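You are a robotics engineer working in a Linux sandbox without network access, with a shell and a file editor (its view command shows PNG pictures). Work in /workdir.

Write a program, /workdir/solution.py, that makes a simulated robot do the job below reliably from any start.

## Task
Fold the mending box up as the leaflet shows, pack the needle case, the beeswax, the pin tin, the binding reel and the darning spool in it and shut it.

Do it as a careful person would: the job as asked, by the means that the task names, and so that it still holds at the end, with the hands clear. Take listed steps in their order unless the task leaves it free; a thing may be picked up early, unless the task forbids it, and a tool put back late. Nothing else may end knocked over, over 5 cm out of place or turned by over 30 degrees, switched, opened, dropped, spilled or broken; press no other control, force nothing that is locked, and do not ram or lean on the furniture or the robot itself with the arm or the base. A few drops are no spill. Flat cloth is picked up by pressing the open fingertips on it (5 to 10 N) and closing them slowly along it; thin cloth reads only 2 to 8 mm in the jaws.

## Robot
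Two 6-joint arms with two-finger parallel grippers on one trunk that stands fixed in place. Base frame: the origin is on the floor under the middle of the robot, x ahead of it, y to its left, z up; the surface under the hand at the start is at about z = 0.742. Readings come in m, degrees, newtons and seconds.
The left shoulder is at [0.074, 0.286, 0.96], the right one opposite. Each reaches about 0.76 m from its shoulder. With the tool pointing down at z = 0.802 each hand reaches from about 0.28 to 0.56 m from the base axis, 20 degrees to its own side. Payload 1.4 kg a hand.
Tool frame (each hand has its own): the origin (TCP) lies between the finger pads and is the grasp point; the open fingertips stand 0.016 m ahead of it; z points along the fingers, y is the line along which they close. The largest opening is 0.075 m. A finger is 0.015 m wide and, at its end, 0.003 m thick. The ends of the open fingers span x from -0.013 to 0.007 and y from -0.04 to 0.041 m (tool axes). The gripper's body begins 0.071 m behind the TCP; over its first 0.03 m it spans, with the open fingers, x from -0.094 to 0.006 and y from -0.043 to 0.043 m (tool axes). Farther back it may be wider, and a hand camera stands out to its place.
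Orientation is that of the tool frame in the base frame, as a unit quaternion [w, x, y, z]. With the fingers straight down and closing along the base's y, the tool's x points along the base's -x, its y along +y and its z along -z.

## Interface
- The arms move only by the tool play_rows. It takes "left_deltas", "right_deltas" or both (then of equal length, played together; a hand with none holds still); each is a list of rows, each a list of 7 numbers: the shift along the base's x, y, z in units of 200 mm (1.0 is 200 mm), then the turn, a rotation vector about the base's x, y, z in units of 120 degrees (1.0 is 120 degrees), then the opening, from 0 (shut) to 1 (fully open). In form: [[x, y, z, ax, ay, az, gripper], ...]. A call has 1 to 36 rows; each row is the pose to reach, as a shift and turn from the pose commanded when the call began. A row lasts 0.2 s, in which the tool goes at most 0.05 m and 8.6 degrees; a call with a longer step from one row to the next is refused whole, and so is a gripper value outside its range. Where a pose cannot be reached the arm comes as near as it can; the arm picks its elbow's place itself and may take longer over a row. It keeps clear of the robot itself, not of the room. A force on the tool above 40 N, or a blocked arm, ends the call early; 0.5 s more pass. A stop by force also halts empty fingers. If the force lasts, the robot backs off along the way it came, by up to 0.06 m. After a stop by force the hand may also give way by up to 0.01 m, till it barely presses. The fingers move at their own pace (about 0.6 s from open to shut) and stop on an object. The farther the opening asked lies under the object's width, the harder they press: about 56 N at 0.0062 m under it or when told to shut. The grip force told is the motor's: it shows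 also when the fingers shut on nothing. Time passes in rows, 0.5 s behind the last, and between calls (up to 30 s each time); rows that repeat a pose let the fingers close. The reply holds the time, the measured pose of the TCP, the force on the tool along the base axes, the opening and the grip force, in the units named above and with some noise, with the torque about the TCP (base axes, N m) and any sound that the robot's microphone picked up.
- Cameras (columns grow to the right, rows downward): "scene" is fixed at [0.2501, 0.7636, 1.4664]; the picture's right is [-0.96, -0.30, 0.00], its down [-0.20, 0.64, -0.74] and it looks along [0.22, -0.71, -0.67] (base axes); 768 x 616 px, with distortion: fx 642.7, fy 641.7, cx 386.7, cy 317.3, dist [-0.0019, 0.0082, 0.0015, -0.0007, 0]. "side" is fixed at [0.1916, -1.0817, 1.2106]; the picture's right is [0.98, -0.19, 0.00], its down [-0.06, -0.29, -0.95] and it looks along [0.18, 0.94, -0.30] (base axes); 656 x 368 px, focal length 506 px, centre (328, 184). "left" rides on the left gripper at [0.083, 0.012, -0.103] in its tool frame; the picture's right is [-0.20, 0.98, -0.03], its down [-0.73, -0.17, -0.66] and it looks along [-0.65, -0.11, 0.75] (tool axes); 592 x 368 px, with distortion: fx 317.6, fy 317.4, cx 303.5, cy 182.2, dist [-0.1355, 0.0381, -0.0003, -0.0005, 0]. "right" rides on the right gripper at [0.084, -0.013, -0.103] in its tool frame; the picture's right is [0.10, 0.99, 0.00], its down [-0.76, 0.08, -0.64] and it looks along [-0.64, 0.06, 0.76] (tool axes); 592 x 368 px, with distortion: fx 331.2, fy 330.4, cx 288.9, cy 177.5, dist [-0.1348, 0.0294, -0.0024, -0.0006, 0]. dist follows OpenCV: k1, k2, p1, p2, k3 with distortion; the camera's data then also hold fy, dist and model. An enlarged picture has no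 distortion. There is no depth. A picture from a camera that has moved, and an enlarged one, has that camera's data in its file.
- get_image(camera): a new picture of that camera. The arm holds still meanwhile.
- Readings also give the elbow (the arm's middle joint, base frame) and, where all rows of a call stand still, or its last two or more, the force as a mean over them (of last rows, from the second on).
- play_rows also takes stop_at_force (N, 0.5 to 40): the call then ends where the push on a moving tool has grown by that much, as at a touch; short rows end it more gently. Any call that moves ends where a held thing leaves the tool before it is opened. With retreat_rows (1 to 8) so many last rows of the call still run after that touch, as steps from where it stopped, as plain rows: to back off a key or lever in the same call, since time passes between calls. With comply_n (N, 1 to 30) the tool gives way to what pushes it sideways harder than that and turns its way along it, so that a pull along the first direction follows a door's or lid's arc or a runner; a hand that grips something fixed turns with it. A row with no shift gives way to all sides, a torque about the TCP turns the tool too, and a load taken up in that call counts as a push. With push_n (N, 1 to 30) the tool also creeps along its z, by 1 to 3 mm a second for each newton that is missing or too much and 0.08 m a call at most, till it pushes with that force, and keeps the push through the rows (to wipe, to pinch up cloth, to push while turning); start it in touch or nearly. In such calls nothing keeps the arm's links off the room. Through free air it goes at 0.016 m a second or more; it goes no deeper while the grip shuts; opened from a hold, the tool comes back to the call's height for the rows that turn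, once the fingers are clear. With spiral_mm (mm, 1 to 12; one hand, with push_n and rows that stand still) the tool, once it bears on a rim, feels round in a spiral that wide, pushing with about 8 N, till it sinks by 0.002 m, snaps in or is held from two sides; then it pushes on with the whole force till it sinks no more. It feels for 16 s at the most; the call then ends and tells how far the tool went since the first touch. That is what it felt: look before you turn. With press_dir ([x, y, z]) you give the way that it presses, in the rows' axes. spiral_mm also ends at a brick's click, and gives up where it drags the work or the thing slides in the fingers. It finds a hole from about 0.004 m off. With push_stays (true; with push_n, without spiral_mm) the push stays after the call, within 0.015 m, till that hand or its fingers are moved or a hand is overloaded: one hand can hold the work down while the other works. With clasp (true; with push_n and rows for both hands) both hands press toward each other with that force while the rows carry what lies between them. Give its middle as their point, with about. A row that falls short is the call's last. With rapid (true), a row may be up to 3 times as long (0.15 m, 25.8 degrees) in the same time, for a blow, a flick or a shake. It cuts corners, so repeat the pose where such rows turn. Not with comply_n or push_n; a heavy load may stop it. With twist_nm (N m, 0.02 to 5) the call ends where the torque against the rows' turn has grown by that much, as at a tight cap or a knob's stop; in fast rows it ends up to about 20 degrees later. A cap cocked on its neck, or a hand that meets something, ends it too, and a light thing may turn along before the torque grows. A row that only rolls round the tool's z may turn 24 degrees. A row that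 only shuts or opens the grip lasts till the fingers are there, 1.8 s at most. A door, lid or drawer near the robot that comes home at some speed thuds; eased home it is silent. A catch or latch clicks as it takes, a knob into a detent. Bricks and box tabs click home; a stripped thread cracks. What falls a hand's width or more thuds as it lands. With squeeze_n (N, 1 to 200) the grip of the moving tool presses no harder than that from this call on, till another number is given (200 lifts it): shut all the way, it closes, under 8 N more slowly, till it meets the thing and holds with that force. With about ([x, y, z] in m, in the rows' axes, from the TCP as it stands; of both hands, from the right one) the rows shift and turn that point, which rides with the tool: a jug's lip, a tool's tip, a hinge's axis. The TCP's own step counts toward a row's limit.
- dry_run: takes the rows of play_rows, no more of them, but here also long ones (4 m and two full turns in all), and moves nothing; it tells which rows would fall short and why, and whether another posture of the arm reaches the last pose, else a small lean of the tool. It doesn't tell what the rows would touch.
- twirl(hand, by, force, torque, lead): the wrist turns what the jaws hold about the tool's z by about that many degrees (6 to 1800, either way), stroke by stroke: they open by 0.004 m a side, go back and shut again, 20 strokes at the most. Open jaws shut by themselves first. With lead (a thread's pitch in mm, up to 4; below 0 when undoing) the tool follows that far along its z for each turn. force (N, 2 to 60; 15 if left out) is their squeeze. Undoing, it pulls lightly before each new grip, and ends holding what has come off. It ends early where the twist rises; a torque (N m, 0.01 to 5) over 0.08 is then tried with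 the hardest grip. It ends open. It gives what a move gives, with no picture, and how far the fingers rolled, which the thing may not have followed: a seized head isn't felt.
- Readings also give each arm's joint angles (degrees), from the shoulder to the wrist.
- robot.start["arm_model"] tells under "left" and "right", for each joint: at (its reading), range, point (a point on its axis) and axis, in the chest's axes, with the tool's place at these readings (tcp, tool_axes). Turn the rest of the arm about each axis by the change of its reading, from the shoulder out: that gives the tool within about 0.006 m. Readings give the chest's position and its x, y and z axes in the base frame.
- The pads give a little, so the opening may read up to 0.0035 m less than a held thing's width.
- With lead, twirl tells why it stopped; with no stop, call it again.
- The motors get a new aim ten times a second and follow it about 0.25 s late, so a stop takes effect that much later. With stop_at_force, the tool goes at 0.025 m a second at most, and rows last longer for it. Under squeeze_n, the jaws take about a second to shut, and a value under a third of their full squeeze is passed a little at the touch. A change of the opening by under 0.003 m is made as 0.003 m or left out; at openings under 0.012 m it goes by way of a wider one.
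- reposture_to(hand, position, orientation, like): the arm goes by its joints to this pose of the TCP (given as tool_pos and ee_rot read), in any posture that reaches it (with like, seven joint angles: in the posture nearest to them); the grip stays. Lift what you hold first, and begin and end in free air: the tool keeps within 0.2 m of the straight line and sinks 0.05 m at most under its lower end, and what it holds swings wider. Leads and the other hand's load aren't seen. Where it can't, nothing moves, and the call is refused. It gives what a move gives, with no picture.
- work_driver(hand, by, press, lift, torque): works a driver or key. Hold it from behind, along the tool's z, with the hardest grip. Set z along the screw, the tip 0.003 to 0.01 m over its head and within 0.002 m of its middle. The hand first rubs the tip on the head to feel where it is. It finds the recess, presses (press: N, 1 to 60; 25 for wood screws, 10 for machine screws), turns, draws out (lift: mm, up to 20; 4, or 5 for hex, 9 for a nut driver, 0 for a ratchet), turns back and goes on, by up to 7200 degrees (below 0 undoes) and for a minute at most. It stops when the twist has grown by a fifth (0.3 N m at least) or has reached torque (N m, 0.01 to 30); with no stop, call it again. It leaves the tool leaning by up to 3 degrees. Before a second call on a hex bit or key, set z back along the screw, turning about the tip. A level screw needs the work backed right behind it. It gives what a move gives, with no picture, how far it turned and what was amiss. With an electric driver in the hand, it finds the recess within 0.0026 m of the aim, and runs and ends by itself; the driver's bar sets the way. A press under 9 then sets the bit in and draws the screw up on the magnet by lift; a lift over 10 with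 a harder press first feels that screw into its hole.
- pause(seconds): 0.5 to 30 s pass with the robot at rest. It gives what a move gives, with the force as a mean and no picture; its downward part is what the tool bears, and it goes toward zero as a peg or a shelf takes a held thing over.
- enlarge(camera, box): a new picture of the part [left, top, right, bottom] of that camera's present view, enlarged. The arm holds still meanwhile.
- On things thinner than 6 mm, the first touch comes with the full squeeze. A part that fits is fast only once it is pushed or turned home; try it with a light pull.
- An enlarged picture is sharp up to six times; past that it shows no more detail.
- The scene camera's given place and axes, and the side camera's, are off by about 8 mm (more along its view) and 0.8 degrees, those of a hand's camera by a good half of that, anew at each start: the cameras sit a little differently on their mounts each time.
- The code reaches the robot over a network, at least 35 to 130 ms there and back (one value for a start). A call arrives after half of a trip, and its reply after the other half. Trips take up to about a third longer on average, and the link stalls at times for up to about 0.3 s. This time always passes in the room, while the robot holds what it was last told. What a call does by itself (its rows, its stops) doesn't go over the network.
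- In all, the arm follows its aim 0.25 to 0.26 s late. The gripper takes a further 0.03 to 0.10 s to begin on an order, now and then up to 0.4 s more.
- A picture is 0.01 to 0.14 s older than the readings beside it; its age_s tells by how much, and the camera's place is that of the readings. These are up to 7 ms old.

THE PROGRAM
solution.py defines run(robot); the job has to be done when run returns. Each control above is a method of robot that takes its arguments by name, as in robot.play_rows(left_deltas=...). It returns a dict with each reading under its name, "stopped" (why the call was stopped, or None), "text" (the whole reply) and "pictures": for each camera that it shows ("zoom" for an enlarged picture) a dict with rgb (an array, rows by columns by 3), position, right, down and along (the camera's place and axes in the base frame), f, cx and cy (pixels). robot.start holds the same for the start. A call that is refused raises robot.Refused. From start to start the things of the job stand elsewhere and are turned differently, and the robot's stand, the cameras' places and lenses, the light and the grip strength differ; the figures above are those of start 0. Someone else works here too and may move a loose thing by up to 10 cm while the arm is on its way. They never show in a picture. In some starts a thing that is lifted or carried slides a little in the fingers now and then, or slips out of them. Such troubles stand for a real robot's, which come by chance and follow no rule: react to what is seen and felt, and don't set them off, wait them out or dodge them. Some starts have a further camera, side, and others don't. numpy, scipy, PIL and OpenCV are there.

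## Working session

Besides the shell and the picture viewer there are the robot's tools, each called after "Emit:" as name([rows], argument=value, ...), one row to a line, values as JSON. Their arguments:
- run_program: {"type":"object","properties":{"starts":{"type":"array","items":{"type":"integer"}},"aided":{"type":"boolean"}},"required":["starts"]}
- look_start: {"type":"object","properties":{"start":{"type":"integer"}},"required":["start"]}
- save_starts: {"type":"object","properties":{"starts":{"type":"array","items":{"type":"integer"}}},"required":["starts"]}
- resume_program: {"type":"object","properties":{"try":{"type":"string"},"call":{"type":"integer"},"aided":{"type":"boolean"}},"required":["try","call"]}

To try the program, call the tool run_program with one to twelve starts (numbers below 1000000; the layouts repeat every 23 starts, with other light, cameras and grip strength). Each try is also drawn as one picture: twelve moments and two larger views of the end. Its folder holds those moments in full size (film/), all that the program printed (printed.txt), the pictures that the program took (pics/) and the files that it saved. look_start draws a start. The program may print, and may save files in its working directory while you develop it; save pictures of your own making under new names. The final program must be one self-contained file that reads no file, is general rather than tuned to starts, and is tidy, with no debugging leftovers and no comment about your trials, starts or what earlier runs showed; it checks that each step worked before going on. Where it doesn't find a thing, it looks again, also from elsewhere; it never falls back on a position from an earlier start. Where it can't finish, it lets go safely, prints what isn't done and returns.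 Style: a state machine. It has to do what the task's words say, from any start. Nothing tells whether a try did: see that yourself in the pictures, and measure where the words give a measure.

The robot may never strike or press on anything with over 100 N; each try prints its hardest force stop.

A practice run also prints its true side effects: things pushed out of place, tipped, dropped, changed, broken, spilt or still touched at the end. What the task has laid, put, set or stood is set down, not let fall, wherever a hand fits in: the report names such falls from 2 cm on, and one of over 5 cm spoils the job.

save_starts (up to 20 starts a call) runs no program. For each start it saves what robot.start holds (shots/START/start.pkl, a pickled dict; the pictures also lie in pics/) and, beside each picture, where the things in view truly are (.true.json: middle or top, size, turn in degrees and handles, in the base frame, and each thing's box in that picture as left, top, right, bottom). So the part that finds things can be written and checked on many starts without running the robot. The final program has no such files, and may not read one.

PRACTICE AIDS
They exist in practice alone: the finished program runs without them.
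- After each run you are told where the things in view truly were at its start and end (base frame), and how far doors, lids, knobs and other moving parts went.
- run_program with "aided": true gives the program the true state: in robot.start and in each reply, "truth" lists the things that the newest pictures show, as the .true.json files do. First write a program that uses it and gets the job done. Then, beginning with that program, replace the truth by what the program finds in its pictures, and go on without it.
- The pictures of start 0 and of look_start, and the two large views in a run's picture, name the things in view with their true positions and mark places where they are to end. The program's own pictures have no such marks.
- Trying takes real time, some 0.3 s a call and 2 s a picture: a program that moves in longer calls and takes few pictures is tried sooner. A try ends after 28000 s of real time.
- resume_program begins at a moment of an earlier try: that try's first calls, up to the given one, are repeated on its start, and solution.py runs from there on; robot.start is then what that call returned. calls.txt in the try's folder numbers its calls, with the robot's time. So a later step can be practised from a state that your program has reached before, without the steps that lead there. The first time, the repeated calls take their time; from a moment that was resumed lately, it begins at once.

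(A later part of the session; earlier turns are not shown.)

```bash
cd /workdir && cat src/base.py src/carton.py src/vision.py
```

```text
import math
import numpy as np
import cv2
from scipy.optimize import least_squares
from scipy.spatial.distance import cdist
from scipy.spatial.transform import Rotation as Rot

DEG = math.pi / 180
MM = 0.001
UP = np.array([0.0, 0.0, 1.0])


def vec(*a):
    return np.array(a, float)


def unit(v):
    v = np.asarray(v, float)
    return v / np.linalg.norm(v)


def rot(v):
    """Rotation matrix of a rotation vector."""
    return cv2.Rodrigues(np.asarray(v, float))[0]


def rotvec(R):
    return Rot.from_matrix(R).as_rotvec()


def pose(R=None, p=(0, 0, 0)):
    T = np.eye(4)
    if R is not None:
        T[:3, :3] = R
    T[:3, 3] = p
    return T


def inv(T):
    return pose(T[:3, :3].T, -T[:3, :3].T @ T[:3, 3])


def apply(T, P):
    return np.asarray(P, float) @ T[:3, :3].T + T[:3, 3]


def turn_about(point, axis, angle):
    R = rot(np.asarray(axis, float) * angle)
    return pose(R, point - R @ point)


def blend(A, B, t):
    return pose(rot(rotvec(B[:3, :3] @ A[:3, :3].T) * t) @ A[:3, :3], A[:3, 3] + t * (B[:3, 3] - A[:3, 3]))


def apart(A, B):
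    """Distance and angle between two poses."""
    return np.linalg.norm(A[:3, 3] - B[:3, 3]), np.linalg.norm(rotvec(B[:3, :3] @ A[:3, :3].T))


def shifted(T, d):
    return pose(T[:3, :3], T[:3, 3] + np.asarray(d, float))


def aimed(z, x):
    """Tool orientation with the fingers along z and the camera side as near to x as can be."""
    z, x = unit(z), np.asarray(x, float)
    x = unit(x - z * (z @ x))
    return np.column_stack([x, np.cross(z, x), z])


def heading(T):
    return math.atan2(T[1, 0], T[0, 0])


def wrap(angle):
    return (angle + math.pi) % (2 * math.pi) - math.pi


class Stuck(Exception):
    """A step cannot be carried out as things stand."""


# ---------------------------------------------------------------------------------------------
# The carton: rigid panels on creases. Flat coordinates in mm: x to the right, y toward the lid.
# ---------------------------------------------------------------------------------------------

THICK = 3 * MM
HALF_W, HALF_D, WALL = 91.5, 76.55, 43.3
PANELS = {}


def add_panel(name, parent, hinge, away, outline, creases):
    """`creases` numbers the sides of the outline that are folds rather than cuts."""
    PANELS[name] = dict(parent=parent, hinge=vec(*hinge, 0) * MM, axis=np.cross(vec(*away, 0), UP),
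                        outline=np.array(outline, float) * MM, creases=creases)


def add_pair(name, parent, hinge, away, outline, creases):
    for side, m in (('L', vec(-1, 1)), ('R', vec(1, 1))):
        add_panel(name + side, parent if parent in PANELS else parent + side, hinge * m, away * m, outline * m, creases)


def mirrored(*half):
    return list(half) + [(-x, y) for x, y in reversed(half)]


add_panel('floor', None, (0, 0), (0, 1), mirrored((91.5, -76.55), (91.5, 76.55)), (0, 1, 2, 3))
add_pair('side', 'floor', (91.5, 0), (1, 0), [(91.5, -73.2), (134.9, -73.2), (134.9, 73.2), (91.5, 73.2)], (0, 2, 3))
add_pair('ear', 'side', (114, -73.2), (0, -1), [(94.8, -73.2), (94.8, -130), (123, -130), (133, -109.8), (133, -73.2)], (4,))
add_pair('rear', 'side', (114, 73.2), (0, 1), [(133, 73.2), (133, 103.5), (123, 124), (95, 124), (95, 73.2)], (4,))
add_panel('front', 'floor', (0, -76.55), (0, -1), mirrored((93.1, -119.8), (93.1, -76.55)), (1, 3))
add_panel('top', 'front', (0, -119.8), (0, -1), mirrored((89.3, -126.5), (89.3, -119.8)), (1, 3))
add_panel('inner', 'top', (0, -126.5), (0, -1),
          mirrored((32.7, -168.4), (35.2, -171.4), (65.6, -171.4), (68.1, -168.4), (85.8, -168.4), (89.3, -126.5)), (5,))
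add_panel('back', 'floor', (0, 76.55), (0, 1), mirrored((91.9, 76.55), (91.9, 119.7)), (1, 3))
add_panel('lid', 'back', (0, 119.7), (0, 1), mirrored((88.4, 119.7), (88.4, 263.2)), (0, 1, 2, 3))
add_pair('wing', 'lid', (87, 191), (1, 0), [(88.4, 126.3), (95.3, 128.3), (101.1, 132.3), (108.2, 140), (115.4, 150.9),
                                            (122.3, 164.9), (122.3, 243), (88.4, 256.2)], (7,))
add_panel('flap', 'lid', (0, 263.2), (0, 1), mirrored((82.8, 263.2), (70.6, 298.4)), (3,))
SLOT = np.array([(32.2, -72.9), (32.2, -68.4), (68.6, -68.4), (68.6, -72.9)]) * MM
NAMES = list(PANELS)


def cut_points(spacing=4 * MM):
    """Points along all cut edges, with their outward normals and their panel's number."""
    found = []
    loops = [(i, p['outline'], p['creases'], 1) for i, p in enumerate(PANELS.values())]
    for index, outline, creases, outward in loops + [(0, SLOT * (m, 1), (), -1) for m in (1, -1)]:
        sense = outward * np.sign(cv2.contourArea(outline.astype(np.float32), True))
        for k, (a, b) in enumerate(zip(outline, np.roll(outline, -1, 0))):
            length = np.linalg.norm(b - a)
            if k not in creases and length > 6 * MM:
                t = (b - a) / length
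                for s in np.linspace(2.5 * MM, length - 2.5 * MM, int(length / spacing)):
                    found.append([*(a + s * t), 0, sense * t[1], -sense * t[0], 0, index])
    found = np.array(found)
    return found[:, :3], found[:, 3:6], found[:, 6].astype(int)


CUT_AT, CUT_OUT, CUT_OF = cut_points()


def within(polygon, P):
    a, b = polygon, np.roll(polygon, -1, 0)
    x, y = P[:, :1], P[:, 1:2]
    spans = (a[:, 1] > y) != (b[:, 1] > y)
    return (spans & (x < a[:, 0] + (y - a[:, 1]) * (b[:, 0] - a[:, 0]) / (b[:, 1] - a[:, 1] + 1e-12))).sum(1) % 2 == 1


class Carton:
    """The pose of the floor's middle, and each crease's angle in degrees."""

    def __init__(self, T, angles=None):
        self.T = T
        self.angles = dict.fromkeys(NAMES[1:], 0.0)
        self.angles.update(angles or {})
        frames = {'floor': T}
        for name in NAMES[1:]:
            p = PANELS[name]
            frames[name] = frames[p['parent']] @ turn_about(p['hinge'], p['axis'], self.angles[name] * DEG)
        self.frame = frames
        self.stack = np.array(list(frames.values()))

    def __getitem__(self, name):
        return self.angles[name]

    def bent(self, **angles):
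        return Carton(self.T, {**self.angles, **angles})

    def placed(self, T):
        return Carton(T, self.angles)

    def at(self, x, y, z=0.0, panel='floor'):
        return apply(self.frame[panel], vec(x, y, z) * MM)

    def along(self, x, y, z=0.0, panel='floor'):
        return self.frame[panel][:3, :3] @ vec(x, y, z)

    def carry(self, index, flat):
        """Where flat points on the numbered panels are."""
        F = self.stack[index]
        return np.einsum('nij,nj->ni', F[:, :3, :3], flat) + F[:, :3, 3]

    def hides(self, eye, P, own):
        """Which points lie behind another panel than their own."""
        hidden = np.zeros(len(P), bool)
        for i, panel in enumerate(PANELS.values()):
            back = inv(self.stack[i])
            e, Q = apply(back, eye), apply(back, P)
            face = np.sign(e[2]) * THICK / 2
            k = np.where(((Q[:, 2] - face) * np.sign(e[2]) < -0.6 * MM) & (own != i))[0]
            if len(k):
                hit = Q[k] + (e - Q[k]) * ((face - Q[k, 2]) / (e[2] - Q[k, 2]))[:, None]
                hidden[k] |= within(panel['outline'], hit)
        return hidden


class View:
    """A picture with its lens and the camera's pose (x right, y down, z along)."""

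    def __init__(self, pic):
        self.rgb = np.asarray(pic['rgb'])
        self.h, self.w = self.rgb.shape[:2]
        axes = np.column_stack([pic['right'], pic['down'], pic['along']])
        self.T = pose(Rot.from_matrix(axes).as_matrix(), pic['position'])
        self.f = vec(pic['f'], pic.get('fy', pic['f']))
        self.c = vec(pic['cx'], pic['cy']) - 0.5
        self.dist = np.array(pic.get('dist', np.zeros(5)), float)

    def project(self, P, T=None):
        """Pixels of points; nan for those outside the lens's field."""
        T = self.T if T is None else T
        Q = (np.asarray(P, float) - T[:3, 3]) @ T[:3, :3]
        z = np.where(Q[..., 2] > 0.01, Q[..., 2], np.nan)
        x, y = Q[..., 0] / z, Q[..., 1] / z
        k1, k2, p1, p2, k3 = self.dist
        r = x * x + y * y
        g = np.where(r < 2.5, 1 + r * (k1 + r * (k2 + r * k3)), np.nan)
        u = x * g + 2 * p1 * x * y + p2 * (r + 2 * x * x)
        v = y * g + p1 * (r + 2 * y * y) + 2 * p2 * x * y
        return np.stack([u, v], -1) * self.f + self.c

    def rays(self, U):
        K = np.array([[self.f[0], 0, self.c[0]], [0, self.f[1], self.c[1]], [0, 0, 1]])
        xy = cv2.undistortPoints(np.asarray(U, float).reshape(-1, 1, 2), K, self.dist).reshape(-1, 2)
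        return np.c_[xy, np.ones(len(xy))] @ self.T[:3, :3].T

    def inside(self, U, margin=3):
        return (U[..., 0] > margin) & (U[..., 0] < self.w - 1 - margin) & (U[..., 1] > margin) & (U[..., 1] < self.h - 1 - margin)


def sample(image, U):
    """Bilinear values of an image at pixels of any shape; 0 outside."""
    flat = np.nan_to_num(U.reshape(-1, 2), nan=-9).astype(np.float32)
    n = len(flat)
    flat = np.vstack([flat, np.zeros((1024 - n % 1024, 2), np.float32)]).reshape(-1, 1024, 2)
    out = cv2.remap(image, flat, None, cv2.INTER_LINEAR)
    return out.reshape((-1,) + image.shape[2:])[:n].reshape(U.shape[:-1] + image.shape[2:])
```

```bash
cd /workdir && cat src/arm.py
```

```text
# ---------------------------------------------------------------------------------------------
# The arms
# ---------------------------------------------------------------------------------------------

OPEN = 0.075
TIP = vec(0, 0, 0.016)
JOINTS = [0, 1, 3, 4, 5, 6]
FRICTION = vec(0.13, 0.22, 0.22, 0.15, 0.15, 0.18) * DEG
# What calibration finds: joint zeros, mount tilt, mount shift, camera turn, camera shift, wrist give.
ERROR_USUAL = np.r_[np.zeros(6), 0, -1.2 * DEG, np.zeros(9), 0.4 * DEG]
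ERROR_SPREAD = np.r_[vec(1.5, 1.5, 1.2, 2.5, 2.5, 3, 0.3, 0.4) * DEG, [0.015] * 3, [0.4 * DEG] * 3, [0.005] * 3, 0.15 * DEG]


def tip_at(R, tip):
    """Tool pose with the point between the fingertips at `tip`."""
    return pose(R, np.asarray(tip, float) - R @ TIP)


class Arm:
    """One arm: its joints, the errors of its readings, and what it was last told."""

    def __init__(self, side, start):
        model, chest = start['arm_model'][side], np.array(start['chest position'])
        self.side = side
        self.at = np.array(model['at'])[JOINTS] * DEG
        self.low, self.high = (np.array(model['range'])[JOINTS] + (1.5, -1.5)).T * DEG
        self.low[2] = 27 * DEG
        self.point = np.array(model['point'])[JOINTS] + chest
        self.axis = np.array([unit(model['axis'][i]) for i in JOINTS])
        self.tool = pose(Rot.from_matrix(np.array(model['tool_axes']).T).as_matrix(), np.array(model['tcp']) + chest)
        self.errors = ERROR_USUAL.copy()
        self.read(start)
        self.mount = inv(self.reading) @ View(start['pictures'][side]).T
        self.gap = min(self.width, OPEN)
        self.restart()

    def read(self, reply):
        if self.side + '_tool_pos' in reply:
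            w, x, y, z = reply[self.side + '_ee_rot']
            self.reading = pose(Rot.from_quat([x, y, z, w]).as_matrix(), reply[self.side + '_tool_pos'])
            self.q = self.solve(self.reading, np.array(reply[self.side + '_joint angles'])[JOINTS] * DEG, True)[0]
            self.force = np.array(reply.get(self.side + '_mean force', reply[self.side + '_contact_force']))
            self.width = reply[self.side + '_grip_width']

    def restart(self):
        """Take the present reading as what was last commanded."""
        self.command, self.goal = self.reading.copy(), self.q.copy()
        self.slip, self.bias = np.zeros(6), np.zeros(3)

    def chain(self, q):
        """Tool pose, and a point and the axis of each joint, of the ideal arm."""
        T, points, axes = np.eye(4), [], []
        for p, a, d in zip(self.point, self.axis, q - self.at):
            points.append(T[:3, :3] @ p + T[:3, 3])
            axes.append(T[:3, :3] @ a)
            T = T @ turn_about(p, a, d)
        return T @ self.tool, np.array(points), np.array(axes)

    def true_chain(self, q, errors=None):
        """The same for the real arm, at joint readings q."""
        e = self.errors if errors is None else errors
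        pitch, swing = q[1] + q[2] + q[3], q[4] - math.pi / 2
        load = vec(0, 0, 0, 1.3 * math.sin(pitch), -0.55 * math.sin(swing) * -math.cos(pitch), 0)
        T, points, axes = self.chain(q + e[:6] + e[17] * load + 0.08 * DEG * np.tanh(load / 0.05))
        M = shifted(turn_about(self.point[0], vec(e[6], e[7], 0), 1), e[8:11])
        return M @ T, apply(M, points), axes @ M[:3, :3].T

    def camera(self, q, errors=None):
        e = self.errors if errors is None else errors
        return self.true_chain(q, e)[0] @ self.mount @ pose(rot(e[11:14]), e[14:17])

    @property
    def T(self):
        return self.true_chain(self.q)[0]

    @property
    def aim(self):
        return self.true_chain(self.goal)[0]

    @property
    def tip(self):
        return apply(self.T, TIP)

    def solve(self, T, q, ideal=False):
        """Joint readings near q for a tool pose, and whether they reach it."""
        last = 9.0
        for _ in range(30):
            now, points, axes = self.chain(q) if ideal else self.true_chain(q)
            e = np.r_[T[:3, 3] - now[:3, 3], 0.2 * cv2.Rodrigues(T[:3, :3] @ now[:3, :3].T)[0].ravel()]
            size = np.linalg.norm(e)
            if size < 3e-5 or abs(last - size) < 2e-6:
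                break
            J = np.vstack([np.cross(axes, now[:3, 3] - points).T, 0.2 * axes.T])
            dq = J.T @ np.linalg.solve(J @ J.T + 1e-5 * np.eye(6), e)
            q, last = q + dq * min(1.0, 0.5 / np.abs(dq).max()), size
            if not ideal:
                q = np.clip(q, self.low, self.high)
        return q, size < 2e-4

    def reach(self, T):
        """Joint readings for a tool pose, or None."""
        wrist = apply(T, [-0.0445, 0, -0.17]) - self.point[0]
        q = vec(math.atan2(wrist[1], wrist[0]) * self.axis[0, 2], 45 * DEG, 85 * DEG, 45 * DEG, 90 * DEG, 0)
        now, _, axes = self.chain(q)
        tilted = rot(np.cross(now[:3, 2], T[:3, 2])) @ now[:3, 0]
        q[5] = math.atan2(np.cross(tilted, T[:3, 0]) @ T[:3, 2], tilted @ T[:3, 0]) * np.sign(axes[5] @ now[:3, 2])
        q, ok = self.solve(T, np.clip(q, self.low, self.high))
        return q if ok else None

    def hand_balls(self, gap):
        """Balls (x, y, z, radius; tool frame) that cover the fingers, the gripper and its camera."""
        balls = []
        for back, radius, across in ((2, 2, (4, 0, -5)), (8, 2.5, (4, -3, -10)), (16, 3, (3, -6, -15)), (25, 4, (2, -9, -20)),
                                     (36, 6, (0, -13, -26)), (49, 9, (-3, -18, -33)), (63, 12, (-6, -25, -44)),
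                                     (79, 14, (-8, -32, -56, -80))):
            balls += [(x, m * (gap / MM / 2 + radius), 16 - back, radius) for x in across for m in (1, -1)]
        balls += [(x, y, -82, 13) for x in (-6, -31, -57, -82) for y in (-31, 0, 31)]
        balls += [(-44, 0, z, 31) for z in (-112, -140, -168)] + [(-80, 0, -103, 14)]
        lens = self.mount[:3, 3] / MM - 12 * self.mount[:3, 2]
        balls += [(*(lens + t * (vec(-16, 0, -122) - lens)), 18 if t == 0 else 8) for t in np.arange(0, 1, 0.17)]
        return np.array(balls) * MM

    def balls(self, q, gap):
        """Balls that cover the whole arm, in the base frame."""
        T, p, axes = self.true_chain(q)
        hand = self.hand_balls(gap)
        links = [(*(p[j] + t * (p[j + 1] - p[j])), 0.048) for j in (1, 2) for t in np.linspace(0, 1, 6)]
        forearm_side = 0.05 * np.cross(unit(p[3] - p[2]), axes[2])
        links += [(*(p[2] + t * (p[3] - p[2]) + (1 - t) * forearm_side), 0.04) for t in (0.25, 0.5)]
        outward = unit(p[4] - apply(T, [-0.0445, 0, -0.166]))
        links += [(*(p[4] + 0.02 * outward), 0.038), (*(p[3] + p[4]) / 2, 0.04)]
        return np.vstack([np.c_[apply(T, hand[:, :3]), hand[:, 3]], links])


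class Rig:
    """Moves one or both arms along paths of joint readings."""

    def __init__(self, robot):
        self.robot = robot
        self.left, self.right = self.arms = [Arm(side, robot.start) for side in ('left', 'right')]
        self.heard = ''

    def other(self, arm):
        return self.right if arm is self.left else self.left

    def take(self, reply):
        for arm in self.arms:
            arm.read(reply)
        self.heard += ' '.join(line for line in reply['text'].splitlines() if 'sound' in line or 'heard' in line)
        return reply

    def play(self, tracks, speed=0.15, spin=35, **options):
        """tracks: for each arm equally many (joint readings, opening); speed in m/s, spin in degrees/s."""
        keys = {arm: np.array([np.r_[arm.goal, arm.gap]] + [np.r_[q, gap] for q, gap in track]) for arm, track in tracks.items()}
        spans = []
        for arm, K in keys.items():
            P = [arm.chain(k[:6])[0] for k in K]
            halfway = [arm.chain(k[:6])[0] for k in (K[1:] + K[:-1]) / 2]
            steps = 2.1 * np.array([np.maximum(apart(a, m), apart(m, b)) for a, m, b in zip(P, halfway, P[1:])])
            change = np.abs(np.diff(K, axis=0))
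            spans += [steps[:, 0] / speed, steps[:, 1] / DEG / spin, change[:, :6].max(1) / DEG / 45, change[:, 6] / min(0.1, 2 * speed)]
        clock = np.r_[0, np.cumsum(np.max(spans, 0) + 1e-6)]
        times = np.linspace(0, clock[-1], int(clock[-1] / 0.2) + 2)[1:]
        for part in np.array_split(times, (len(times) + 35) // 36):
            rows = {arm.side + '_deltas': self.rows(arm, np.array([np.interp(part, clock, k) for k in K.T]).T) for arm, K in keys.items()}
            reply = self.take(self.robot.play_rows(**rows, **options))
            if reply['stopped']:
                for arm in keys:
                    arm.restart()
                raise Stuck('the move was stopped: %s' % reply['stopped'])

    @staticmethod
    def rows(arm, steps):
        """Rows for play_rows, leading each joint by the angle that its friction holds it back."""
        rows, first = [], arm.command
        for step in steps:
            arm.slip = np.clip(arm.slip + (step[:6] - arm.goal) / (0.2 * DEG), -1, 1)
            arm.goal, arm.gap = step[:6], step[6]
            T = shifted(arm.chain(arm.goal + arm.slip * FRICTION)[0], arm.bias)
            far, turn = apart(arm.command, T)
            arm.command = T = blend(arm.command, T, 1 / max(1, far / 0.049, turn / DEG / 8.5))
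            row = np.r_[(T[:3, 3] - first[:3, 3]) / 0.2, rotvec(T[:3, :3] @ first[:3, :3].T) / DEG / 120, np.clip(arm.gap / OPEN, 0, 1)]
            rows.append(row.tolist())
        return rows

    def trace(self, paths):
        """Joint tracks for straight moves through (tool pose, opening) stations."""
        paths = {arm: [(arm.aim, arm.gap)] + list(path) for arm, path in paths.items()}
        tracks = {arm: [(arm.goal, arm.gap)] for arm in paths}
        for i in range(1, len(next(iter(paths.values())))):
            far, turn = np.max([apart(path[i - 1][0], path[i][0]) for path in paths.values()], 0)
            count = int(max(far / 0.012, turn / DEG / 5)) + 1
            for arm, path in paths.items():
                (A, a), (B, b) = path[i - 1], path[i]
                for t in np.arange(1, count + 1) / count:
                    q, ok = arm.solve(blend(A, B, t), tracks[arm][-1][0])
                    if not ok:
                        raise Stuck('the %s hand cannot reach' % arm.side)
                    tracks[arm].append((q, a + t * (b - a)))
        return {arm: track[1:] for arm, track in tracks.items()}

    def follow(self, paths, speed=0.1, **options):
        self.play(self.trace(paths), speed, **options)

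    def move(self, arm, *poses, gap=None, speed=0.1, **options):
        self.follow({arm: [(T, arm.gap if gap is None else gap) for T in poses or [arm.aim]]}, speed, **options)

    def settle(self, *arms, within=0.7 * MM):
        """In free air: nudge the hands until they stand where they were sent."""
        for gain in (0.8, 0.7, 0.6, 0.6):
            off = {arm: apply(arm.aim, TIP) - arm.tip for arm in arms}
            off = {arm: d for arm, d in off.items() if np.linalg.norm(d) > within}
            if not off:
                return
            for arm, d in off.items():
                arm.bias = np.clip(arm.bias + gain * d, -0.015, 0.015)
            self.play({arm: [(arm.goal, arm.gap)] for arm in off})
```

```bash
cd /workdir && cat src/bench.py src/debug.py src/e.py
```

```text
# ---------------------------------------------------------------------------------------------
# The bench: what is known about the surroundings, safe travel through them, and the cameras
# ---------------------------------------------------------------------------------------------

PARKED = vec(-35, -5, 105, 70, 90, 0) * DEG


def box_distance(P, low, high):
    return np.linalg.norm(np.maximum(np.maximum(np.subtract(low, P), P - high), 0), axis=1)


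def ball_gap(A, B):
    return (cdist(A[:, :3], B[:, :3]) - A[:, 3:] - B[:, 3]).min()


def carton_gap(box, balls, panels=NAMES):
    """The least room between the balls and these panels."""
    return min((box_distance(apply(inv(box.frame[name]), balls[:, :3]), [*PANELS[name]['outline'].min(0), -THICK / 2],
                             [*PANELS[name]['outline'].max(0), THICK / 2]) - balls[:, 3]).min() for name in panels)


class Bench(Rig):
    def __init__(self, robot):
        super().__init__(robot)
        self.random = np.random.default_rng(1)
        self.scene = View(robot.start['pictures']['scene'])
        self.lenses = {arm.side: robot.start['pictures'][arm.side] for arm in self.arms}
        self.table = 0.742
        self.box = None
        self.things = np.zeros((0, 4))

    def room(self, arm, q, gap, others=None):
        """The least room between an arm and the robot's trunk, its other arm and the things that stand about."""
        B = arm.balls(q, gap)
        other = self.other(arm)
        others = other.balls(other.goal, other.gap) if others is None else others
        free = B[np.linalg.norm(B[:, :3] - arm.point[0], axis=1) > 0.13]
        shelf = box_distance(free[:, :3], (-0.3, -0.45, 0), (0.125, 0.45, 0.9)) - free[:, 3]
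        pole = np.hypot(free[:, 0] + 0.02, free[:, 1]) - 0.06 - free[:, 3]
        return min(shelf.min(), pole.min(), ball_gap(B, np.vstack([others, self.things])))

    def travel(self, arm, q, gap=None, margin=0.025):
        """Take an arm to joint readings q, round everything in its way."""
        gap = arm.gap if gap is None else gap
        other = self.other(arm)
        others = other.balls(other.goal, other.gap)

        def room(p):
            B = np.vstack([arm.balls(p, g) for g in {gap, arm.gap}])
            return np.array([self.room(arm, p, max(gap, arm.gap), others), (B[:, 2] - B[:, 3]).min() - self.table,
                             carton_gap(self.box, B) if self.box else 1])

        ends = [(p, np.minimum(room(p) - 2 * MM, margin)) for p in (arm.goal, q)]

        def passable(a, b):
            count = int(np.abs(b - a) @ vec(0.55, 0.55, 0.4, 0.22, 0.2, 0.13) / 0.025) + 2
            for p in self.random.permutation(np.linspace(a, b, count)):
                if (room(p) < np.min([np.minimum(margin, r + 0.06 * np.abs(p - e).max()) for e, r in ends], 0)).any():
                    return False
            return True

        def raised(p, height):
            return arm.solve(shifted(arm.true_chain(p)[0], UP * height), p)[0]

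        def routes():
            yield [q]
            for height in (0.04, 0.09, 0.15):
                yield [raised(arm.goal, height), raised(q, height), q]
            for tries in range(250):
                ups = [raised(p, self.random.uniform(0, 0.12)) for p in (arm.goal, q)]
                via = np.mean(ups, 0) + self.random.uniform() * (PARKED - np.mean(ups, 0)) * (0, 1, 1, 0, 0, 0)
                via = np.clip(via + self.random.normal(size=6) * (5 + tries / 6) * DEG, arm.low, arm.high)
                yield [ups[0], via, ups[1], q] if tries % 2 else [via, q]

        for route in routes():
            if all(passable(a, b) for a, b in zip([arm.goal] + route, route)):
                return self.play({arm: [(p, gap) for p in route]}, 0.22, 40)
        raise Stuck('no free way for the %s arm' % arm.side)

    def park(self, *arms):
        for arm in arms:
            if np.abs(arm.goal - PARKED).max() > DEG:
                self.travel(arm, PARKED)

    def all_balls(self):
        return np.vstack([arm.balls(arm.q, arm.width) for arm in self.arms])

    def hand_shot(self, arm):
        pic = self.robot.get_image(camera=arm.side)['pictures'][arm.side]
        return Shot(pic, arm.camera(arm.q), self.all_balls(), (0.15 * DEG, 0.5 * MM))

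    def scene_shot(self, points=None):
        """The scene camera's picture, enlarged round the points if there are any."""
        if points is None:
            pic = self.robot.get_image(camera='scene')['pictures']['scene']
        else:
            U, size = self.scene.project(points), vec(self.scene.w, self.scene.h)
            half = size * np.clip(((np.ptp(U, axis=0) + 30) / size).max(), 0.2, 1) / 2
            middle = np.clip((U.max(0) + U.min(0)) / 2, half, size - half)
            pic = self.robot.enlarge(camera='scene', box=[int(v) for v in (*(middle - half), *(middle + half))])['pictures']['zoom']
        return Shot(pic, self.scene.T, self.all_balls(), (0.02 * DEG, 0.3 * MM))

    def find_blank(self):
        """Find the flat blank with the scene camera, and with it the table's height and that camera's true pose."""
        for _ in range(2):
            shot = self.scene_shot()
            shot.slack = np.repeat((0.8 * DEG, 8 * MM), 3)
            box, (T,), found = fit(search_blank(shot, self.table), [shot], place=(0, 0, 0.1, 0.03, 0.03, 0.008), radii=(8, 6, 4, 3, 2))
            count, part = share(found)
            if count > 120 and part > 0.7:
                self.scene.T = T
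                shot = self.scene_shot(box.carry(CUT_OF, CUT_AT))
                shot.slack = np.repeat((0.8 * DEG, 20 * MM), 3)
                self.scene.T = fit(box, [shot])[1][0]
                self.box, self.table = box, box.T[2, 3] - THICK / 2
                return
            for arm in self.arms:
                self.travel(arm, vec(-5, -35, 120, 70, 90, 0) * DEG)
        raise Stuck('the flat box is nowhere to be seen')

    def refind_blank(self):
        """Follow the flat blank with the scene camera; returns how far it has moved."""
        before = self.box
        shot = self.scene_shot(before.carry(CUT_OF, CUT_AT))
        box, _, found = fit(before, [shot], place=(0, 0, 0.1, 0.03, 0.03, 0), radii=(14, 8, 5, 3, 2))
        if share(found)[1] < 0.8:
            shot = self.scene_shot()
            box, _, found = fit(search_blank(shot, before.T[2, 3]), [shot], place=(0, 0, 0.1, 0.03, 0.03, 0))
        if share(found)[0] < 60 or share(found)[1] < 0.65:
            return None
        self.box = box
        return np.linalg.norm(box.carry(CUT_OF, CUT_AT) - before.carry(CUT_OF, CUT_AT), axis=1).max()

    def telling_postures(self, arm, count):
        """Postures whose pictures of the blank together tell most about the arm's errors."""
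        lens, nudges, offers = Shot(self.lenses[arm.side]), np.diag(ERROR_SPREAD) * 0.01, []
        lens.dark[:] = 0
        back = inv(self.box.T)
        for _ in range(60000):
            q = self.random.uniform(vec(-35, 0, 40, -15, 50, -110), vec(85, 80, 140, 82, 130, 110)) * DEG
            T = arm.chain(q)[0]
            x, y, z = apply(back, T[:3, 3])
            short = np.linalg.norm((T[:3, 3] - arm.point[0])[:2]) - np.linalg.norm((self.box.T[:3, 3] - arm.point[0])[:2])
            if not 0.075 < z < 0.2 or T[2, 2] > -0.6 or math.hypot(x, y) > 0.27 or short > 0.09:
                continue
            lens.balls = arm.balls(q, OPEN)
            index, flat, U, n, _ = lens.edges(self.box, arm.camera(q), NAMES)
            if len(U) < 130 or self.room(arm, q, OPEN) < 0.03:
                continue
            P, tip = self.box.carry(index, flat), apply(arm.true_chain(q)[0], TIP)
            J = np.nan_to_num([((lens.project(P, arm.camera(q, arm.errors + d)) - U) * n).sum(1) * 100 for d in nudges])
            K = np.array([apply(arm.true_chain(q, arm.errors + d)[0], TIP) - tip for d in nudges])
            offers.append((q, J @ J.T / 30, K @ K.T))
            if len(offers) == 120:
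                break
        if len(offers) < count:
            raise Stuck('the %s camera gets no good view of the box' % arm.side)
        known, weight, chosen = np.eye(len(nudges)), sum(o[2] for o in offers), []
        for _ in range(count):
            q, gain, _ = offers.pop(int(np.argmin([np.trace(np.linalg.solve(known + o[1], weight)) for o in offers])))
            known = known + gain
            chosen.append(q)
        return sorted(chosen, key=lambda q: q[5])

    def sight(self, arm, q):
        """Go to a posture and find the blank's edges in the hand camera's picture."""
        self.travel(arm, q, OPEN)
        shot = self.hand_shot(arm)
        shot.slack = np.repeat((3 * DEG, 15 * MM), 3)
        shot.T = shot.swing_onto(self.box, 8)
        _, _, (found,) = fit(self.box, [shot], radii=(12, 8, 5, 3, 2))
        count, part = share([found])
        if count > 60 and part > 0.75:
            return arm.q.copy(), shot, self.box, {key: value[found['good']][::2] for key, value in found.items()}

    def calibrate(self, arm):
        """Find the errors of an arm's readings and of its camera's mount, with the blank as the target."""
        def misses(x, sightings):
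            return [shot.misses(box, arm.camera(q, ERROR_USUAL + x * ERROR_SPREAD), found) for q, shot, box, found in sightings]

        def solve(sightings):
            x = least_squares(lambda x: np.r_[np.concatenate(misses(x, sightings)) / 3, x], np.zeros(len(ERROR_USUAL))).x
            return x, np.array([np.sqrt((r ** 2).mean()) for r in misses(x, sightings)])

        sightings = []
        for count in (11, 8, 8):
            for q in self.telling_postures(arm, count):
                seen = self.sight(arm, q)
                if seen is None or solve(sightings + [seen])[1].max() > 1.5:
                    self.refind_blank()
                    seen = self.sight(arm, q)
                if seen:
                    x, rms = solve(sightings + [seen])
                    if rms.max() < 2:
                        sightings.append(seen)
                        arm.errors = ERROR_USUAL + x * ERROR_SPREAD
            self.park(arm)
            if (self.refind_blank() or 0) > 2 * MM:
                sightings, arm.errors = [], ERROR_USUAL.copy()
            if len(sightings) >= 9:
                log('cal', arm.side, len(sightings), rms, arm.errors[:8] / DEG, arm.errors[8:11] / MM, arm.errors[11:14] / DEG, arm.errors[14:17] / MM)  #D
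                self.sightings = getattr(self, 'sightings', {}); self.sightings[arm.side] = sightings  #D
                return
        raise Stuck('the %s arm could not be calibrated' % arm.side)

import pickle, time as _time
np.set_printoptions(linewidth=200, suppress=True, precision=2)
class Spy:
    """dev wrapper: counts calls, keeps truth"""
    def __init__(s, robot):
        s.r = robot; s.start = robot.start; s.Refused = robot.Refused; s.n = 0; s.truth = {}; s.last = None; s.clock = 0
    def __getattr__(s, name):
        def f(**kw):
            s.n += 1
            r = getattr(s.r, name)(**kw); s.last = r; s.clock = r.get('clock', s.clock)
            if 'truth' in r: s.truth = {t['name'].replace('mending box ', ''): t for t in r['truth']}
            odd = [l for l in r['text'].splitlines() if not l.startswith(('left_', 'right_', 'clock', 'chest', 'taken')) and 'joints allow' not in l and 'times; it' not in l]
            if odd: log('  REPLY', odd)
            return r
        return f
SPY = None
def log(*a):
    with open('log.txt', 'a') as f: print('[%d %.0fs]' % (SPY.n, SPY.clock) if SPY else '', *[round(float(x), 2) if isinstance(x, (float, np.floating)) else x for x in a], file=f)
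def spy(robot):
    global SPY
    SPY = Spy(robot); return SPY
TRUE = {'left side': 'sideL', 'right side': 'sideR', 'left front ear': 'earL', 'right front ear': 'earR', 'left back ear': 'rearL', 'right back ear': 'rearR', 'front wall': 'front', 'wall top': 'top', 'inner wall': 'inner', 'back wall': 'back', 'lid': 'lid', 'left lid wing': 'wingL', 'right lid wing': 'wingR', 'lid flap': 'flap'}
def true_angles(): return {TRUE[k]: t['now'] for k, t in SPY.truth.items() if k in TRUE}
def tell(*a):
    b = SPY.truth.get('mending box', {})
    log(*a, '| TRUE', b.get('centre'), b.get('yaw'), b.get('tilt'), ' '.join('%s=%g' % kv for kv in sorted(true_angles().items()) if kv[1]))
def plain(o):
    if isinstance(o, dict): return {k: plain(v) for k, v in o.items()}
    if isinstance(o, (list, tuple)): return type(o)(plain(v) for v in o)
    if isinstance(o, Arm): return {'__arm': o.side}
    if type(o).__name__ in ('Carton', 'View', 'Shot', 'Item', 'Ground'): return {'__c': type(o).__name__, 'd': plain({k: v for k, v in o.__dict__.items() if k not in ('colour', 'pale', 'dark')})}
    return o
def unplain(o, arms):
    if isinstance(o, dict):
        if '__arm' in o: return arms[o['__arm']]
        if '__c' in o:
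            c = globals()[o['__c']]; x = c.__new__(c); x.__dict__.update(unplain(o['d'], arms)); return x
        return {k: unplain(v, arms) for k, v in o.items()}
    if isinstance(o, (list, tuple)): return type(o)(unplain(v, arms) for v in o)
    return o
def save(b, name):
    d = plain({k: v for k, v in b.__dict__.items() if k != 'robot'})
    pickle.dump((d, {a.side: a.__dict__ for a in b.arms}, SPY.n), open('ck_%s.pkl' % name, 'wb')); log('SAVED', name)
def load(path, cls, robot=None):
    d, ad, n = pickle.load(open(path, 'rb')); arms = {}
    for k, v in ad.items(): arms[k] = Arm.__new__(Arm); arms[k].__dict__.update(v)
    b = cls.__new__(cls); b.__dict__.update(unplain(d, arms))
    if robot: b.robot = spy(robot); SPY.n = n
    return b
def peek(b, P, half=0.07, cams=('scene',)):
    for cam in cams:
        v = b.scene if cam == 'scene' else b.sideview
        u = v.project(P); h = half * v.f[0] / np.linalg.norm(P - v.T[:3, 3]); w = h * v.w / v.h
        try: b.robot.enlarge(camera=cam, box=[int(max(0, u[0] - w)), int(max(0, u[1] - h)), int(min(v.w, u[0] + w)), int(min(v.h, u[1] + h))])
        except Exception as e: log('peek', e)

def run(robot):
    b = Bench(spy(robot)); b.sideview = View(robot.start['pictures']['side'])
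    b.park(*b.arms)
    b.find_blank(); tell('found', b.box.T[:3, 3] / MM, heading(b.box.T) / DEG)
    for arm in b.arms: b.calibrate(arm)
    tell('found', b.box.T[:3, 3] / MM, heading(b.box.T) / DEG)
    save(b, 'cal')
```

```bash
cd /workdir && cat src/track.py dev.py tr.py mont.py plot.py; ls runs; ls runs/009_start15 runs/009_start15/pics | head -50; cat runs/009_start15/log.txt
```

```text
class Shot(View):
    """A view made ready for finding the carton's edges. `slack` is the doubt in its pose (rad, m)."""

    def __init__(self, pic, T=None, balls=None, slack=(0.1 * DEG, 0.5 * MM)):
        super().__init__(pic)
        self.T = self.T if T is None else T
        self.balls, self.slack = balls, np.repeat(slack, 3)
        self.colour = cv2.GaussianBlur(self.rgb.astype(np.float32), (0, 0), 0.8)
        self.pale = self.colour @ np.float32([0, 0.3, 0.7])
        bright = self.colour.max(2)
        dark = (bright < 0.36 * np.percentile(bright, 90)).astype(np.uint8)
        size = max(9, int(self.f[0] / 160) | 1)
        self.dark = cv2.dilate(cv2.erode(dark, np.ones((size + 6, size + 6))), np.ones((size + 18, size + 18)))

    def behind_robot(self, P, eye):
        if self.balls is None:
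            return np.zeros(len(P), bool)
        centre, radius = self.balls[:, :3] - eye, self.balls[:, 3] + 3 * MM
        keep = np.linalg.norm(centre, axis=1) > radius + 0.02
        centre, radius = centre[keep], radius[keep]
        far = np.linalg.norm(P - eye, axis=1, keepdims=True)
        t = (P - eye) / far @ centre.T
        return (((centre ** 2).sum(1) - t ** 2 < radius ** 2) & (t > 0) & (t < far + radius)).any(1)

    def edges(self, box, T, panels):
        """The cut edges in sight: panel numbers, flat points, pixels, outward normals, and whether it must get darker outward."""
        eye = T[:3, 3]
        k = np.where(np.isin(CUT_OF, [NAMES.index(name) for name in panels]))[0]
        index, R = CUT_OF[k], box.stack[CUT_OF[k], :3, :3]
        toward = eye - box.carry(index, CUT_AT[k])
        toward /= np.linalg.norm(toward, axis=1, keepdims=True)
        facing = (toward * R[:, :, 2]).sum(1)
        flat = CUT_AT[k] + np.sign(facing)[:, None] * UP * THICK / 2
        P, out = box.carry(index, flat), np.einsum('nij,nj->ni', R, CUT_OUT[k])
        U = self.project(P, T)
        t = self.project(P + np.cross(R[:, :, 2], out) * MM, T) - U
        length = np.linalg.norm(t, axis=1)
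        n = t[:, ::-1] * (1, -1) / (length[:, None] + 1e-9)
        n *= np.sign((n * (self.project(P + out * MM, T) - U)).sum(1))[:, None]
        darker = ((toward * out).sum(1) > 0.25) | (P[:, 2] < box.T[2, 3] + 5 * MM)
        ok = self.inside(U, 6) & (sample(self.dark, U) == 0) & (length > 0.25 * MM * self.f[0] / np.linalg.norm(P - eye, axis=1))
        ok[ok] = ~box.hides(eye, P[ok], index[ok]) & ~self.behind_robot(P[ok], eye)
        return index[ok], flat[ok], U[ok], n[ok], darker[ok]

    def contrast(self, U, n, darker, offsets):
        """The step in colour across an edge, at each offset along its normal, and the brightness there."""
        steps = np.r_[offsets[0] - 0.5, offsets, offsets[-1] + 0.5]
        C = sample(self.colour, U[:, None] + n[:, None] * steps[None, :, None])
        D = C[:, :-2] - C[:, 2:]
        D = np.where(darker[:, None], D @ vec(0, 0.3, 0.7), np.abs(D).max(2))
        D[(C[:, :-2].min(2) == 0) | (C[:, 2:].min(2) == 0)] = 0
        return D, C[:, 1:-1].mean(2) + 20

    def match(self, box, T, panels, radius):
        """For each edge point in sight the nearest strong edge of the picture."""
        index, flat, U, n, darker = self.edges(box, T, panels)
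        s = np.arange(-radius, radius + 0.1, 0.5)
        D, level = self.contrast(U, n, darker, s)
        i, j = np.arange(len(U)), np.clip((np.sqrt(np.maximum(D, 0)) * (1 - 0.5 * (s / radius) ** 2)).argmax(1), 1, len(s) - 2)
        for _ in range(3):
            j = np.clip(j + np.stack([D[i, j - 1], D[i, j] + 1e-6, D[i, j + 1]]).argmax(0) - 1, 1, len(s) - 2)
        a, b, c = D[i, j - 1], D[i, j], D[i, j + 1]
        offset = s[j] + 0.5 * np.clip(0.5 * (a - c) / np.minimum(a - 2 * b + c, -1e-6), -1, 1)
        return dict(index=index, flat=flat, pixel=U + n * offset[:, None], normal=n, strong=b > 0.025 * level[i, j])

    def misses(self, box, T, found):
        return np.nan_to_num(((self.project(box.carry(found['index'], found['flat']), T) - found['pixel']) * found['normal']).sum(1), nan=9)

    def swing_onto(self, box, span):
        """The turn of the camera, within `span` degrees, that best lays the flat blank on the picture."""
        b = cv2.GaussianBlur(np.log(self.pale + 12), (0, 0), 3)
        G = np.dstack([cv2.Sobel(b, -1, 1, 0), cv2.Sobel(b, -1, 0, 1)]) / 8
        G = (G / (np.linalg.norm(G, axis=2, keepdims=True) + 0.02) * (1 - self.dark[..., None])).astype(np.float32)
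        index, flat, _, n, _ = self.edges(box, self.T, NAMES)
        P, n = box.carry(index, flat)[::2], n[::2]
        turns = np.mgrid[-span:span + 0.1:0.8, -span:span + 0.1:0.8, -span:span + 0.1:2].reshape(3, -1).T
        R = Rot.from_rotvec(turns * DEG).as_matrix()
        score = -(sample(G, self.project(apply(inv(self.T), P) @ R, np.eye(4))) * n).sum((1, 2))
        return self.T @ pose(R[score.argmax()])


def fit(box, shots, panels=NAMES, place=(0, 0, 0, 0, 0, 0), creases=None, radii=(8, 5, 3, 2)):
    """Fit the carton to its edges in the shots.

    `place` is the doubt in its pose (turns, then shifts, in its own axes) and `creases` that in each free angle.
    Returns the carton, the cameras' poses, and for each shot the edges that were looked for, marked 'good' where met.
    """
    creases = creases or {}
    spread = np.r_[place, list(creases.values()), np.concatenate([shot.slack for shot in shots])]
    own = 6 + len(creases)

    def carton(x):
        x = x * spread
        return Carton(box.T @ pose(rot(x[:3]), x[3:6]), {**box.angles, **{c: box[c] + d for c, d in zip(creases, x[6:own])}})

    def cameras(x):
        return [shot.T @ pose(rot(c[:3]), c[3:]) for shot, c in zip(shots, (x * spread)[own:].reshape(-1, 6))]

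    def misses(model, poses):
        return np.concatenate([shot.misses(model, T, f) for shot, T, f in zip(shots, poses, found)])

    x, free = np.zeros(len(spread)), np.where(spread > 0)[0]
    for radius in radii:
        model, poses = carton(x), cameras(x)
        found = [shot.match(model, T, panels, radius) for shot, T in zip(shots, poses)]
        strong = np.concatenate([f['strong'] for f in found])
        r = misses(model, poses)
        nudged = [(k, x + 1e-3 * np.eye(len(x))[k]) for k in free]
        J = np.array([(misses(carton(y), poses) if k < own else misses(model, cameras(y))) - r for k, y in nudged]).T / 1e-3
        step = np.zeros(len(free))
        for scale in (radius, radius / 2, radius / 4, radius / 4):
            w = strong / (1 + ((r + J @ step) / scale) ** 2) / max(1.0, radius / 3) ** 2
            step = -np.linalg.solve(J.T @ (J * w[:, None]) + np.eye(len(free)), J.T @ (w * r) + x[free])
        x[free] += step
    model, poses = carton(x), cameras(x)
    for shot, T, f in zip(shots, poses, found):
        f['good'] = f['strong'] & (np.abs(shot.misses(model, T, f)) < 1.2)
    return model, poses, found


def share(found):
    """How many of the edge points were met, and what part of all they are."""
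    good = np.concatenate([f['good'] for f in found])
    return good.sum(), good.sum() / max(len(good), 1)


def search_blank(shot, height, cell=3 * MM):
    """The flat blank's pose on a level plane, searched for over the whole table."""
    Y, X = np.meshgrid(np.arange(-0.6, 0.9, cell), np.arange(-0.1, 1.1, cell))
    U = shot.project(np.stack([X, Y, np.full_like(X, height)], -1))
    b = cv2.GaussianBlur(np.log(sample(shot.pale, U) + 12), (0, 0), 1.5)
    G = np.dstack([cv2.Sobel(b, -1, 0, 1), cv2.Sobel(b, -1, 1, 0)]) / 8
    G = G / (np.linalg.norm(G, axis=2, keepdims=True) + 0.015) * (shot.inside(U, 8) & (sample(shot.dark, U) == 0))[..., None]
    spectrum, best = np.fft.rfft2(G, axes=(0, 1)), (-np.inf, None)
    for yaw in np.arange(-180, 180, 2) * DEG:
        R, pattern = rot(UP * yaw), np.zeros(G.shape)
        ij = np.round(CUT_AT @ R.T / cell).astype(int)
        pattern[ij[:, 0], ij[:, 1]] = -(CUT_OUT @ R.T)[:, :2]
        score = np.fft.irfft2((spectrum * np.conj(np.fft.rfft2(pattern, axes=(0, 1)))).sum(2), X.shape)
        k = np.unravel_index(score.argmax(), X.shape)
        if score[k] > best[0]:
            best = score[k], Carton(pose(R, (X[k], Y[k], height)))
    return best[1]
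import pickle,sys,glob,time,os
MODS=['base','carton','vision','track','arm','bench','debug']+[m for m in os.environ.get('M','').split() if m]
for m in MODS: exec(compile(open(f'/workdir/src/{m}.py').read(),f'/workdir/src/{m}.py','exec'))
np.set_printoptions(linewidth=200,suppress=True,precision=3)
import json,glob,pickle,numpy as np
def truth(s):
    d={}
    for f in glob.glob(f'shots/{s}/pics/*.true.json'):
        for t in json.load(open(f))['things']: d[t['name']]=t
    return d
if __name__=='__main__':
  for s in range(23):
    d=truth(s); b=d['mending box']; st=pickle.load(open(f'shots/{s}/start.pkl','rb'))
    print(s,b['centre'],b['size'],b['yaw'],d.get('mending box inside',{}).get('size'),'board',d.get('notions board',{}).get('centre'),d.get('notions board',{}).get('yaw'),'cam',st['pictures']['scene']['position'],'side' in st['pictures'] and st['pictures']['side']['position'])
  names=set()
  for s in range(23): names|=set(truth(s))
  print(names)
  for n in sorted(names):
    if n.startswith('mending box ') and 'inside' not in n:
      print(n)
      k=0
      for s in range(23):
        d=truth(s); b=d['mending box']
        if n not in d: continue
        a=np.radians(b['yaw']); R=np.array([[np.cos(a),np.sin(a)],[-np.sin(a),np.cos(a)]])
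        L=lambda p: np.round(R@(np.array(p[:2])-b['centre'][:2])*1000).tolist()
        t=d[n]
        print('   ',s,b['size'],L(t['centre']),'piv',L(t['pivot']),'h',[L(h) for h in t.get('handles',[])],t['shut_open'],t['now'])
        k+=1
        if k>=2: break
import sys
from PIL import Image, ImageDraw
# usage: mont.py out cols width files...
out,cols,w=sys.argv[1],int(sys.argv[2]),int(sys.argv[3]); fs=sys.argv[4:]
ims=[Image.open(f).convert('RGB') for f in fs]
ims=[i.resize((w,int(i.height*w/i.width)),Image.LANCZOS) for i in ims]
rows=[ims[i:i+cols] for i in range(0,len(ims),cols)]
W=Image.new('RGB',(cols*w,sum(max(i.height for i in r) for r in rows)))
y=0;k=0
for r in rows:
    for j,i in enumerate(r):
        ImageDraw.Draw(i).text((3,3),fs[k].split('/')[-1],fill=(255,255,0)); k+=1
        W.paste(i,(j*w,y))
    y+=max(i.height for i in r)
W.save(out)
import numpy as np,cv2
COL=[(200,0,0),(0,0,220),(0,150,0),(0,150,200),(160,0,160),(0,0,0)]
def panel(series,w=500,h=300,title='',line=True):
    im=np.full((h,w,3),255,'u1');X=np.concatenate([s[0] for s in series]);Y=np.concatenate([s[1] for s in series])
    x0,x1,y0,y1=X.min(),X.max()+1e-9,Y.min(),Y.max()+1e-9
    f=lambda x,y:(int(40+(x-x0)/(x1-x0)*(w-50)),int(h-20-(y-y0)/(y1-y0)*(h-40)))
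    cv2.line(im,f(x0,0),f(x1,0),(200,200,200));cv2.line(im,f(0,y0),f(0,y1),(200,200,200))
    for s,c in zip(series,COL*9):
        p=[f(*a) for a in zip(*s)]
        if line:cv2.polylines(im,[np.array(p)],False,c,1,cv2.LINE_AA)
        for a in p:cv2.circle(im,a,2,c,-1)
    for t,p in((f'{y1:.2f}',(0,24)),(f'{y0:.2f}',(0,h-22)),(f'{x0:.2f}',(40,h-4)),(f'{x1:.2f}',(w-60,h-4)),(title,(w//2,12))):cv2.putText(im,t,p,0,.4,(0,0,0))
    return im
def grid(ims,cols,f='pics/m.png'):
    ims=ims+[ims[0]*0]*(-len(ims)%cols);cv2.imwrite(f,np.vstack([np.hstack(ims[i:i+cols]) for i in range(0,len(ims),cols)]))
003_start3
004_start12
005_start1
006_start0
006_start15
006_start18
007_start15
009_start15
009_start18
runs/009_start15:
calls.txt
ck_cal.pkl
film
film.png
log.txt
pics
printed.txt
solution.py

runs/009_start15/pics:
000_left.json
000_left.png
000_right.json
000_right.png
000_scene.json
000_scene.png
000_side.json
000_side.png
003_scene.json
003_scene.png
004_zoom.json
004_zoom.png
007_left.json
007_left.png
009_left.json
009_left.png
011_left.json
011_left.png
014_left.json
014_left.png
016_left.json
016_left.png
019_left.json
019_left.png
021_left.json
021_left.png
024_left.json
024_left.png
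025_zoom.json
025_zoom.png
027_left.json
027_left.png
029_left.json
029_left.png
032_left.json
032_left.png
034_left.json
034_left.png
037_zoom.json
[4 4s] found [418.13 148.2  742.96] -83.52 | TRUE [0.429, 0.131, 0.738] -84.0 0 
[15 26s]   REPLY ["left hand out of reach, approached as far as the arm can: row 14 (row 14: the arm would meet the robot's body; short by 0.005 m and 2.0 degrees)"]
[31 45s] cal left 10 [0.65 0.37 0.9  0.36 0.24 0.54 0.68 0.37 0.74 0.96] [-0.8   0.52  0.95 -0.22 -2.35 -3.76 -0.01 -1.26] [-8.18 16.6   3.82] [ 0.44 -0.02 -0.02] [5.07 0.85 1.48]
[55 84s] cal right 11 [0.96 0.72 0.84 0.44 0.73 0.59 0.6  0.48 0.67 0.34 0.79] [ 0.14  0.7  -0.1   1.24  0.5  -2.18 -0.25 -0.89] [-5.25 18.41  4.77] [ 0.33 -0.08 -0.1 ] [ 1.24 -4.52 -4.11]
[55 84s] found [418.15 148.17 742.96] -83.52 | TRUE [0.429, 0.131, 0.738] -84.0 0 
[55 84s] SAVED cal
```

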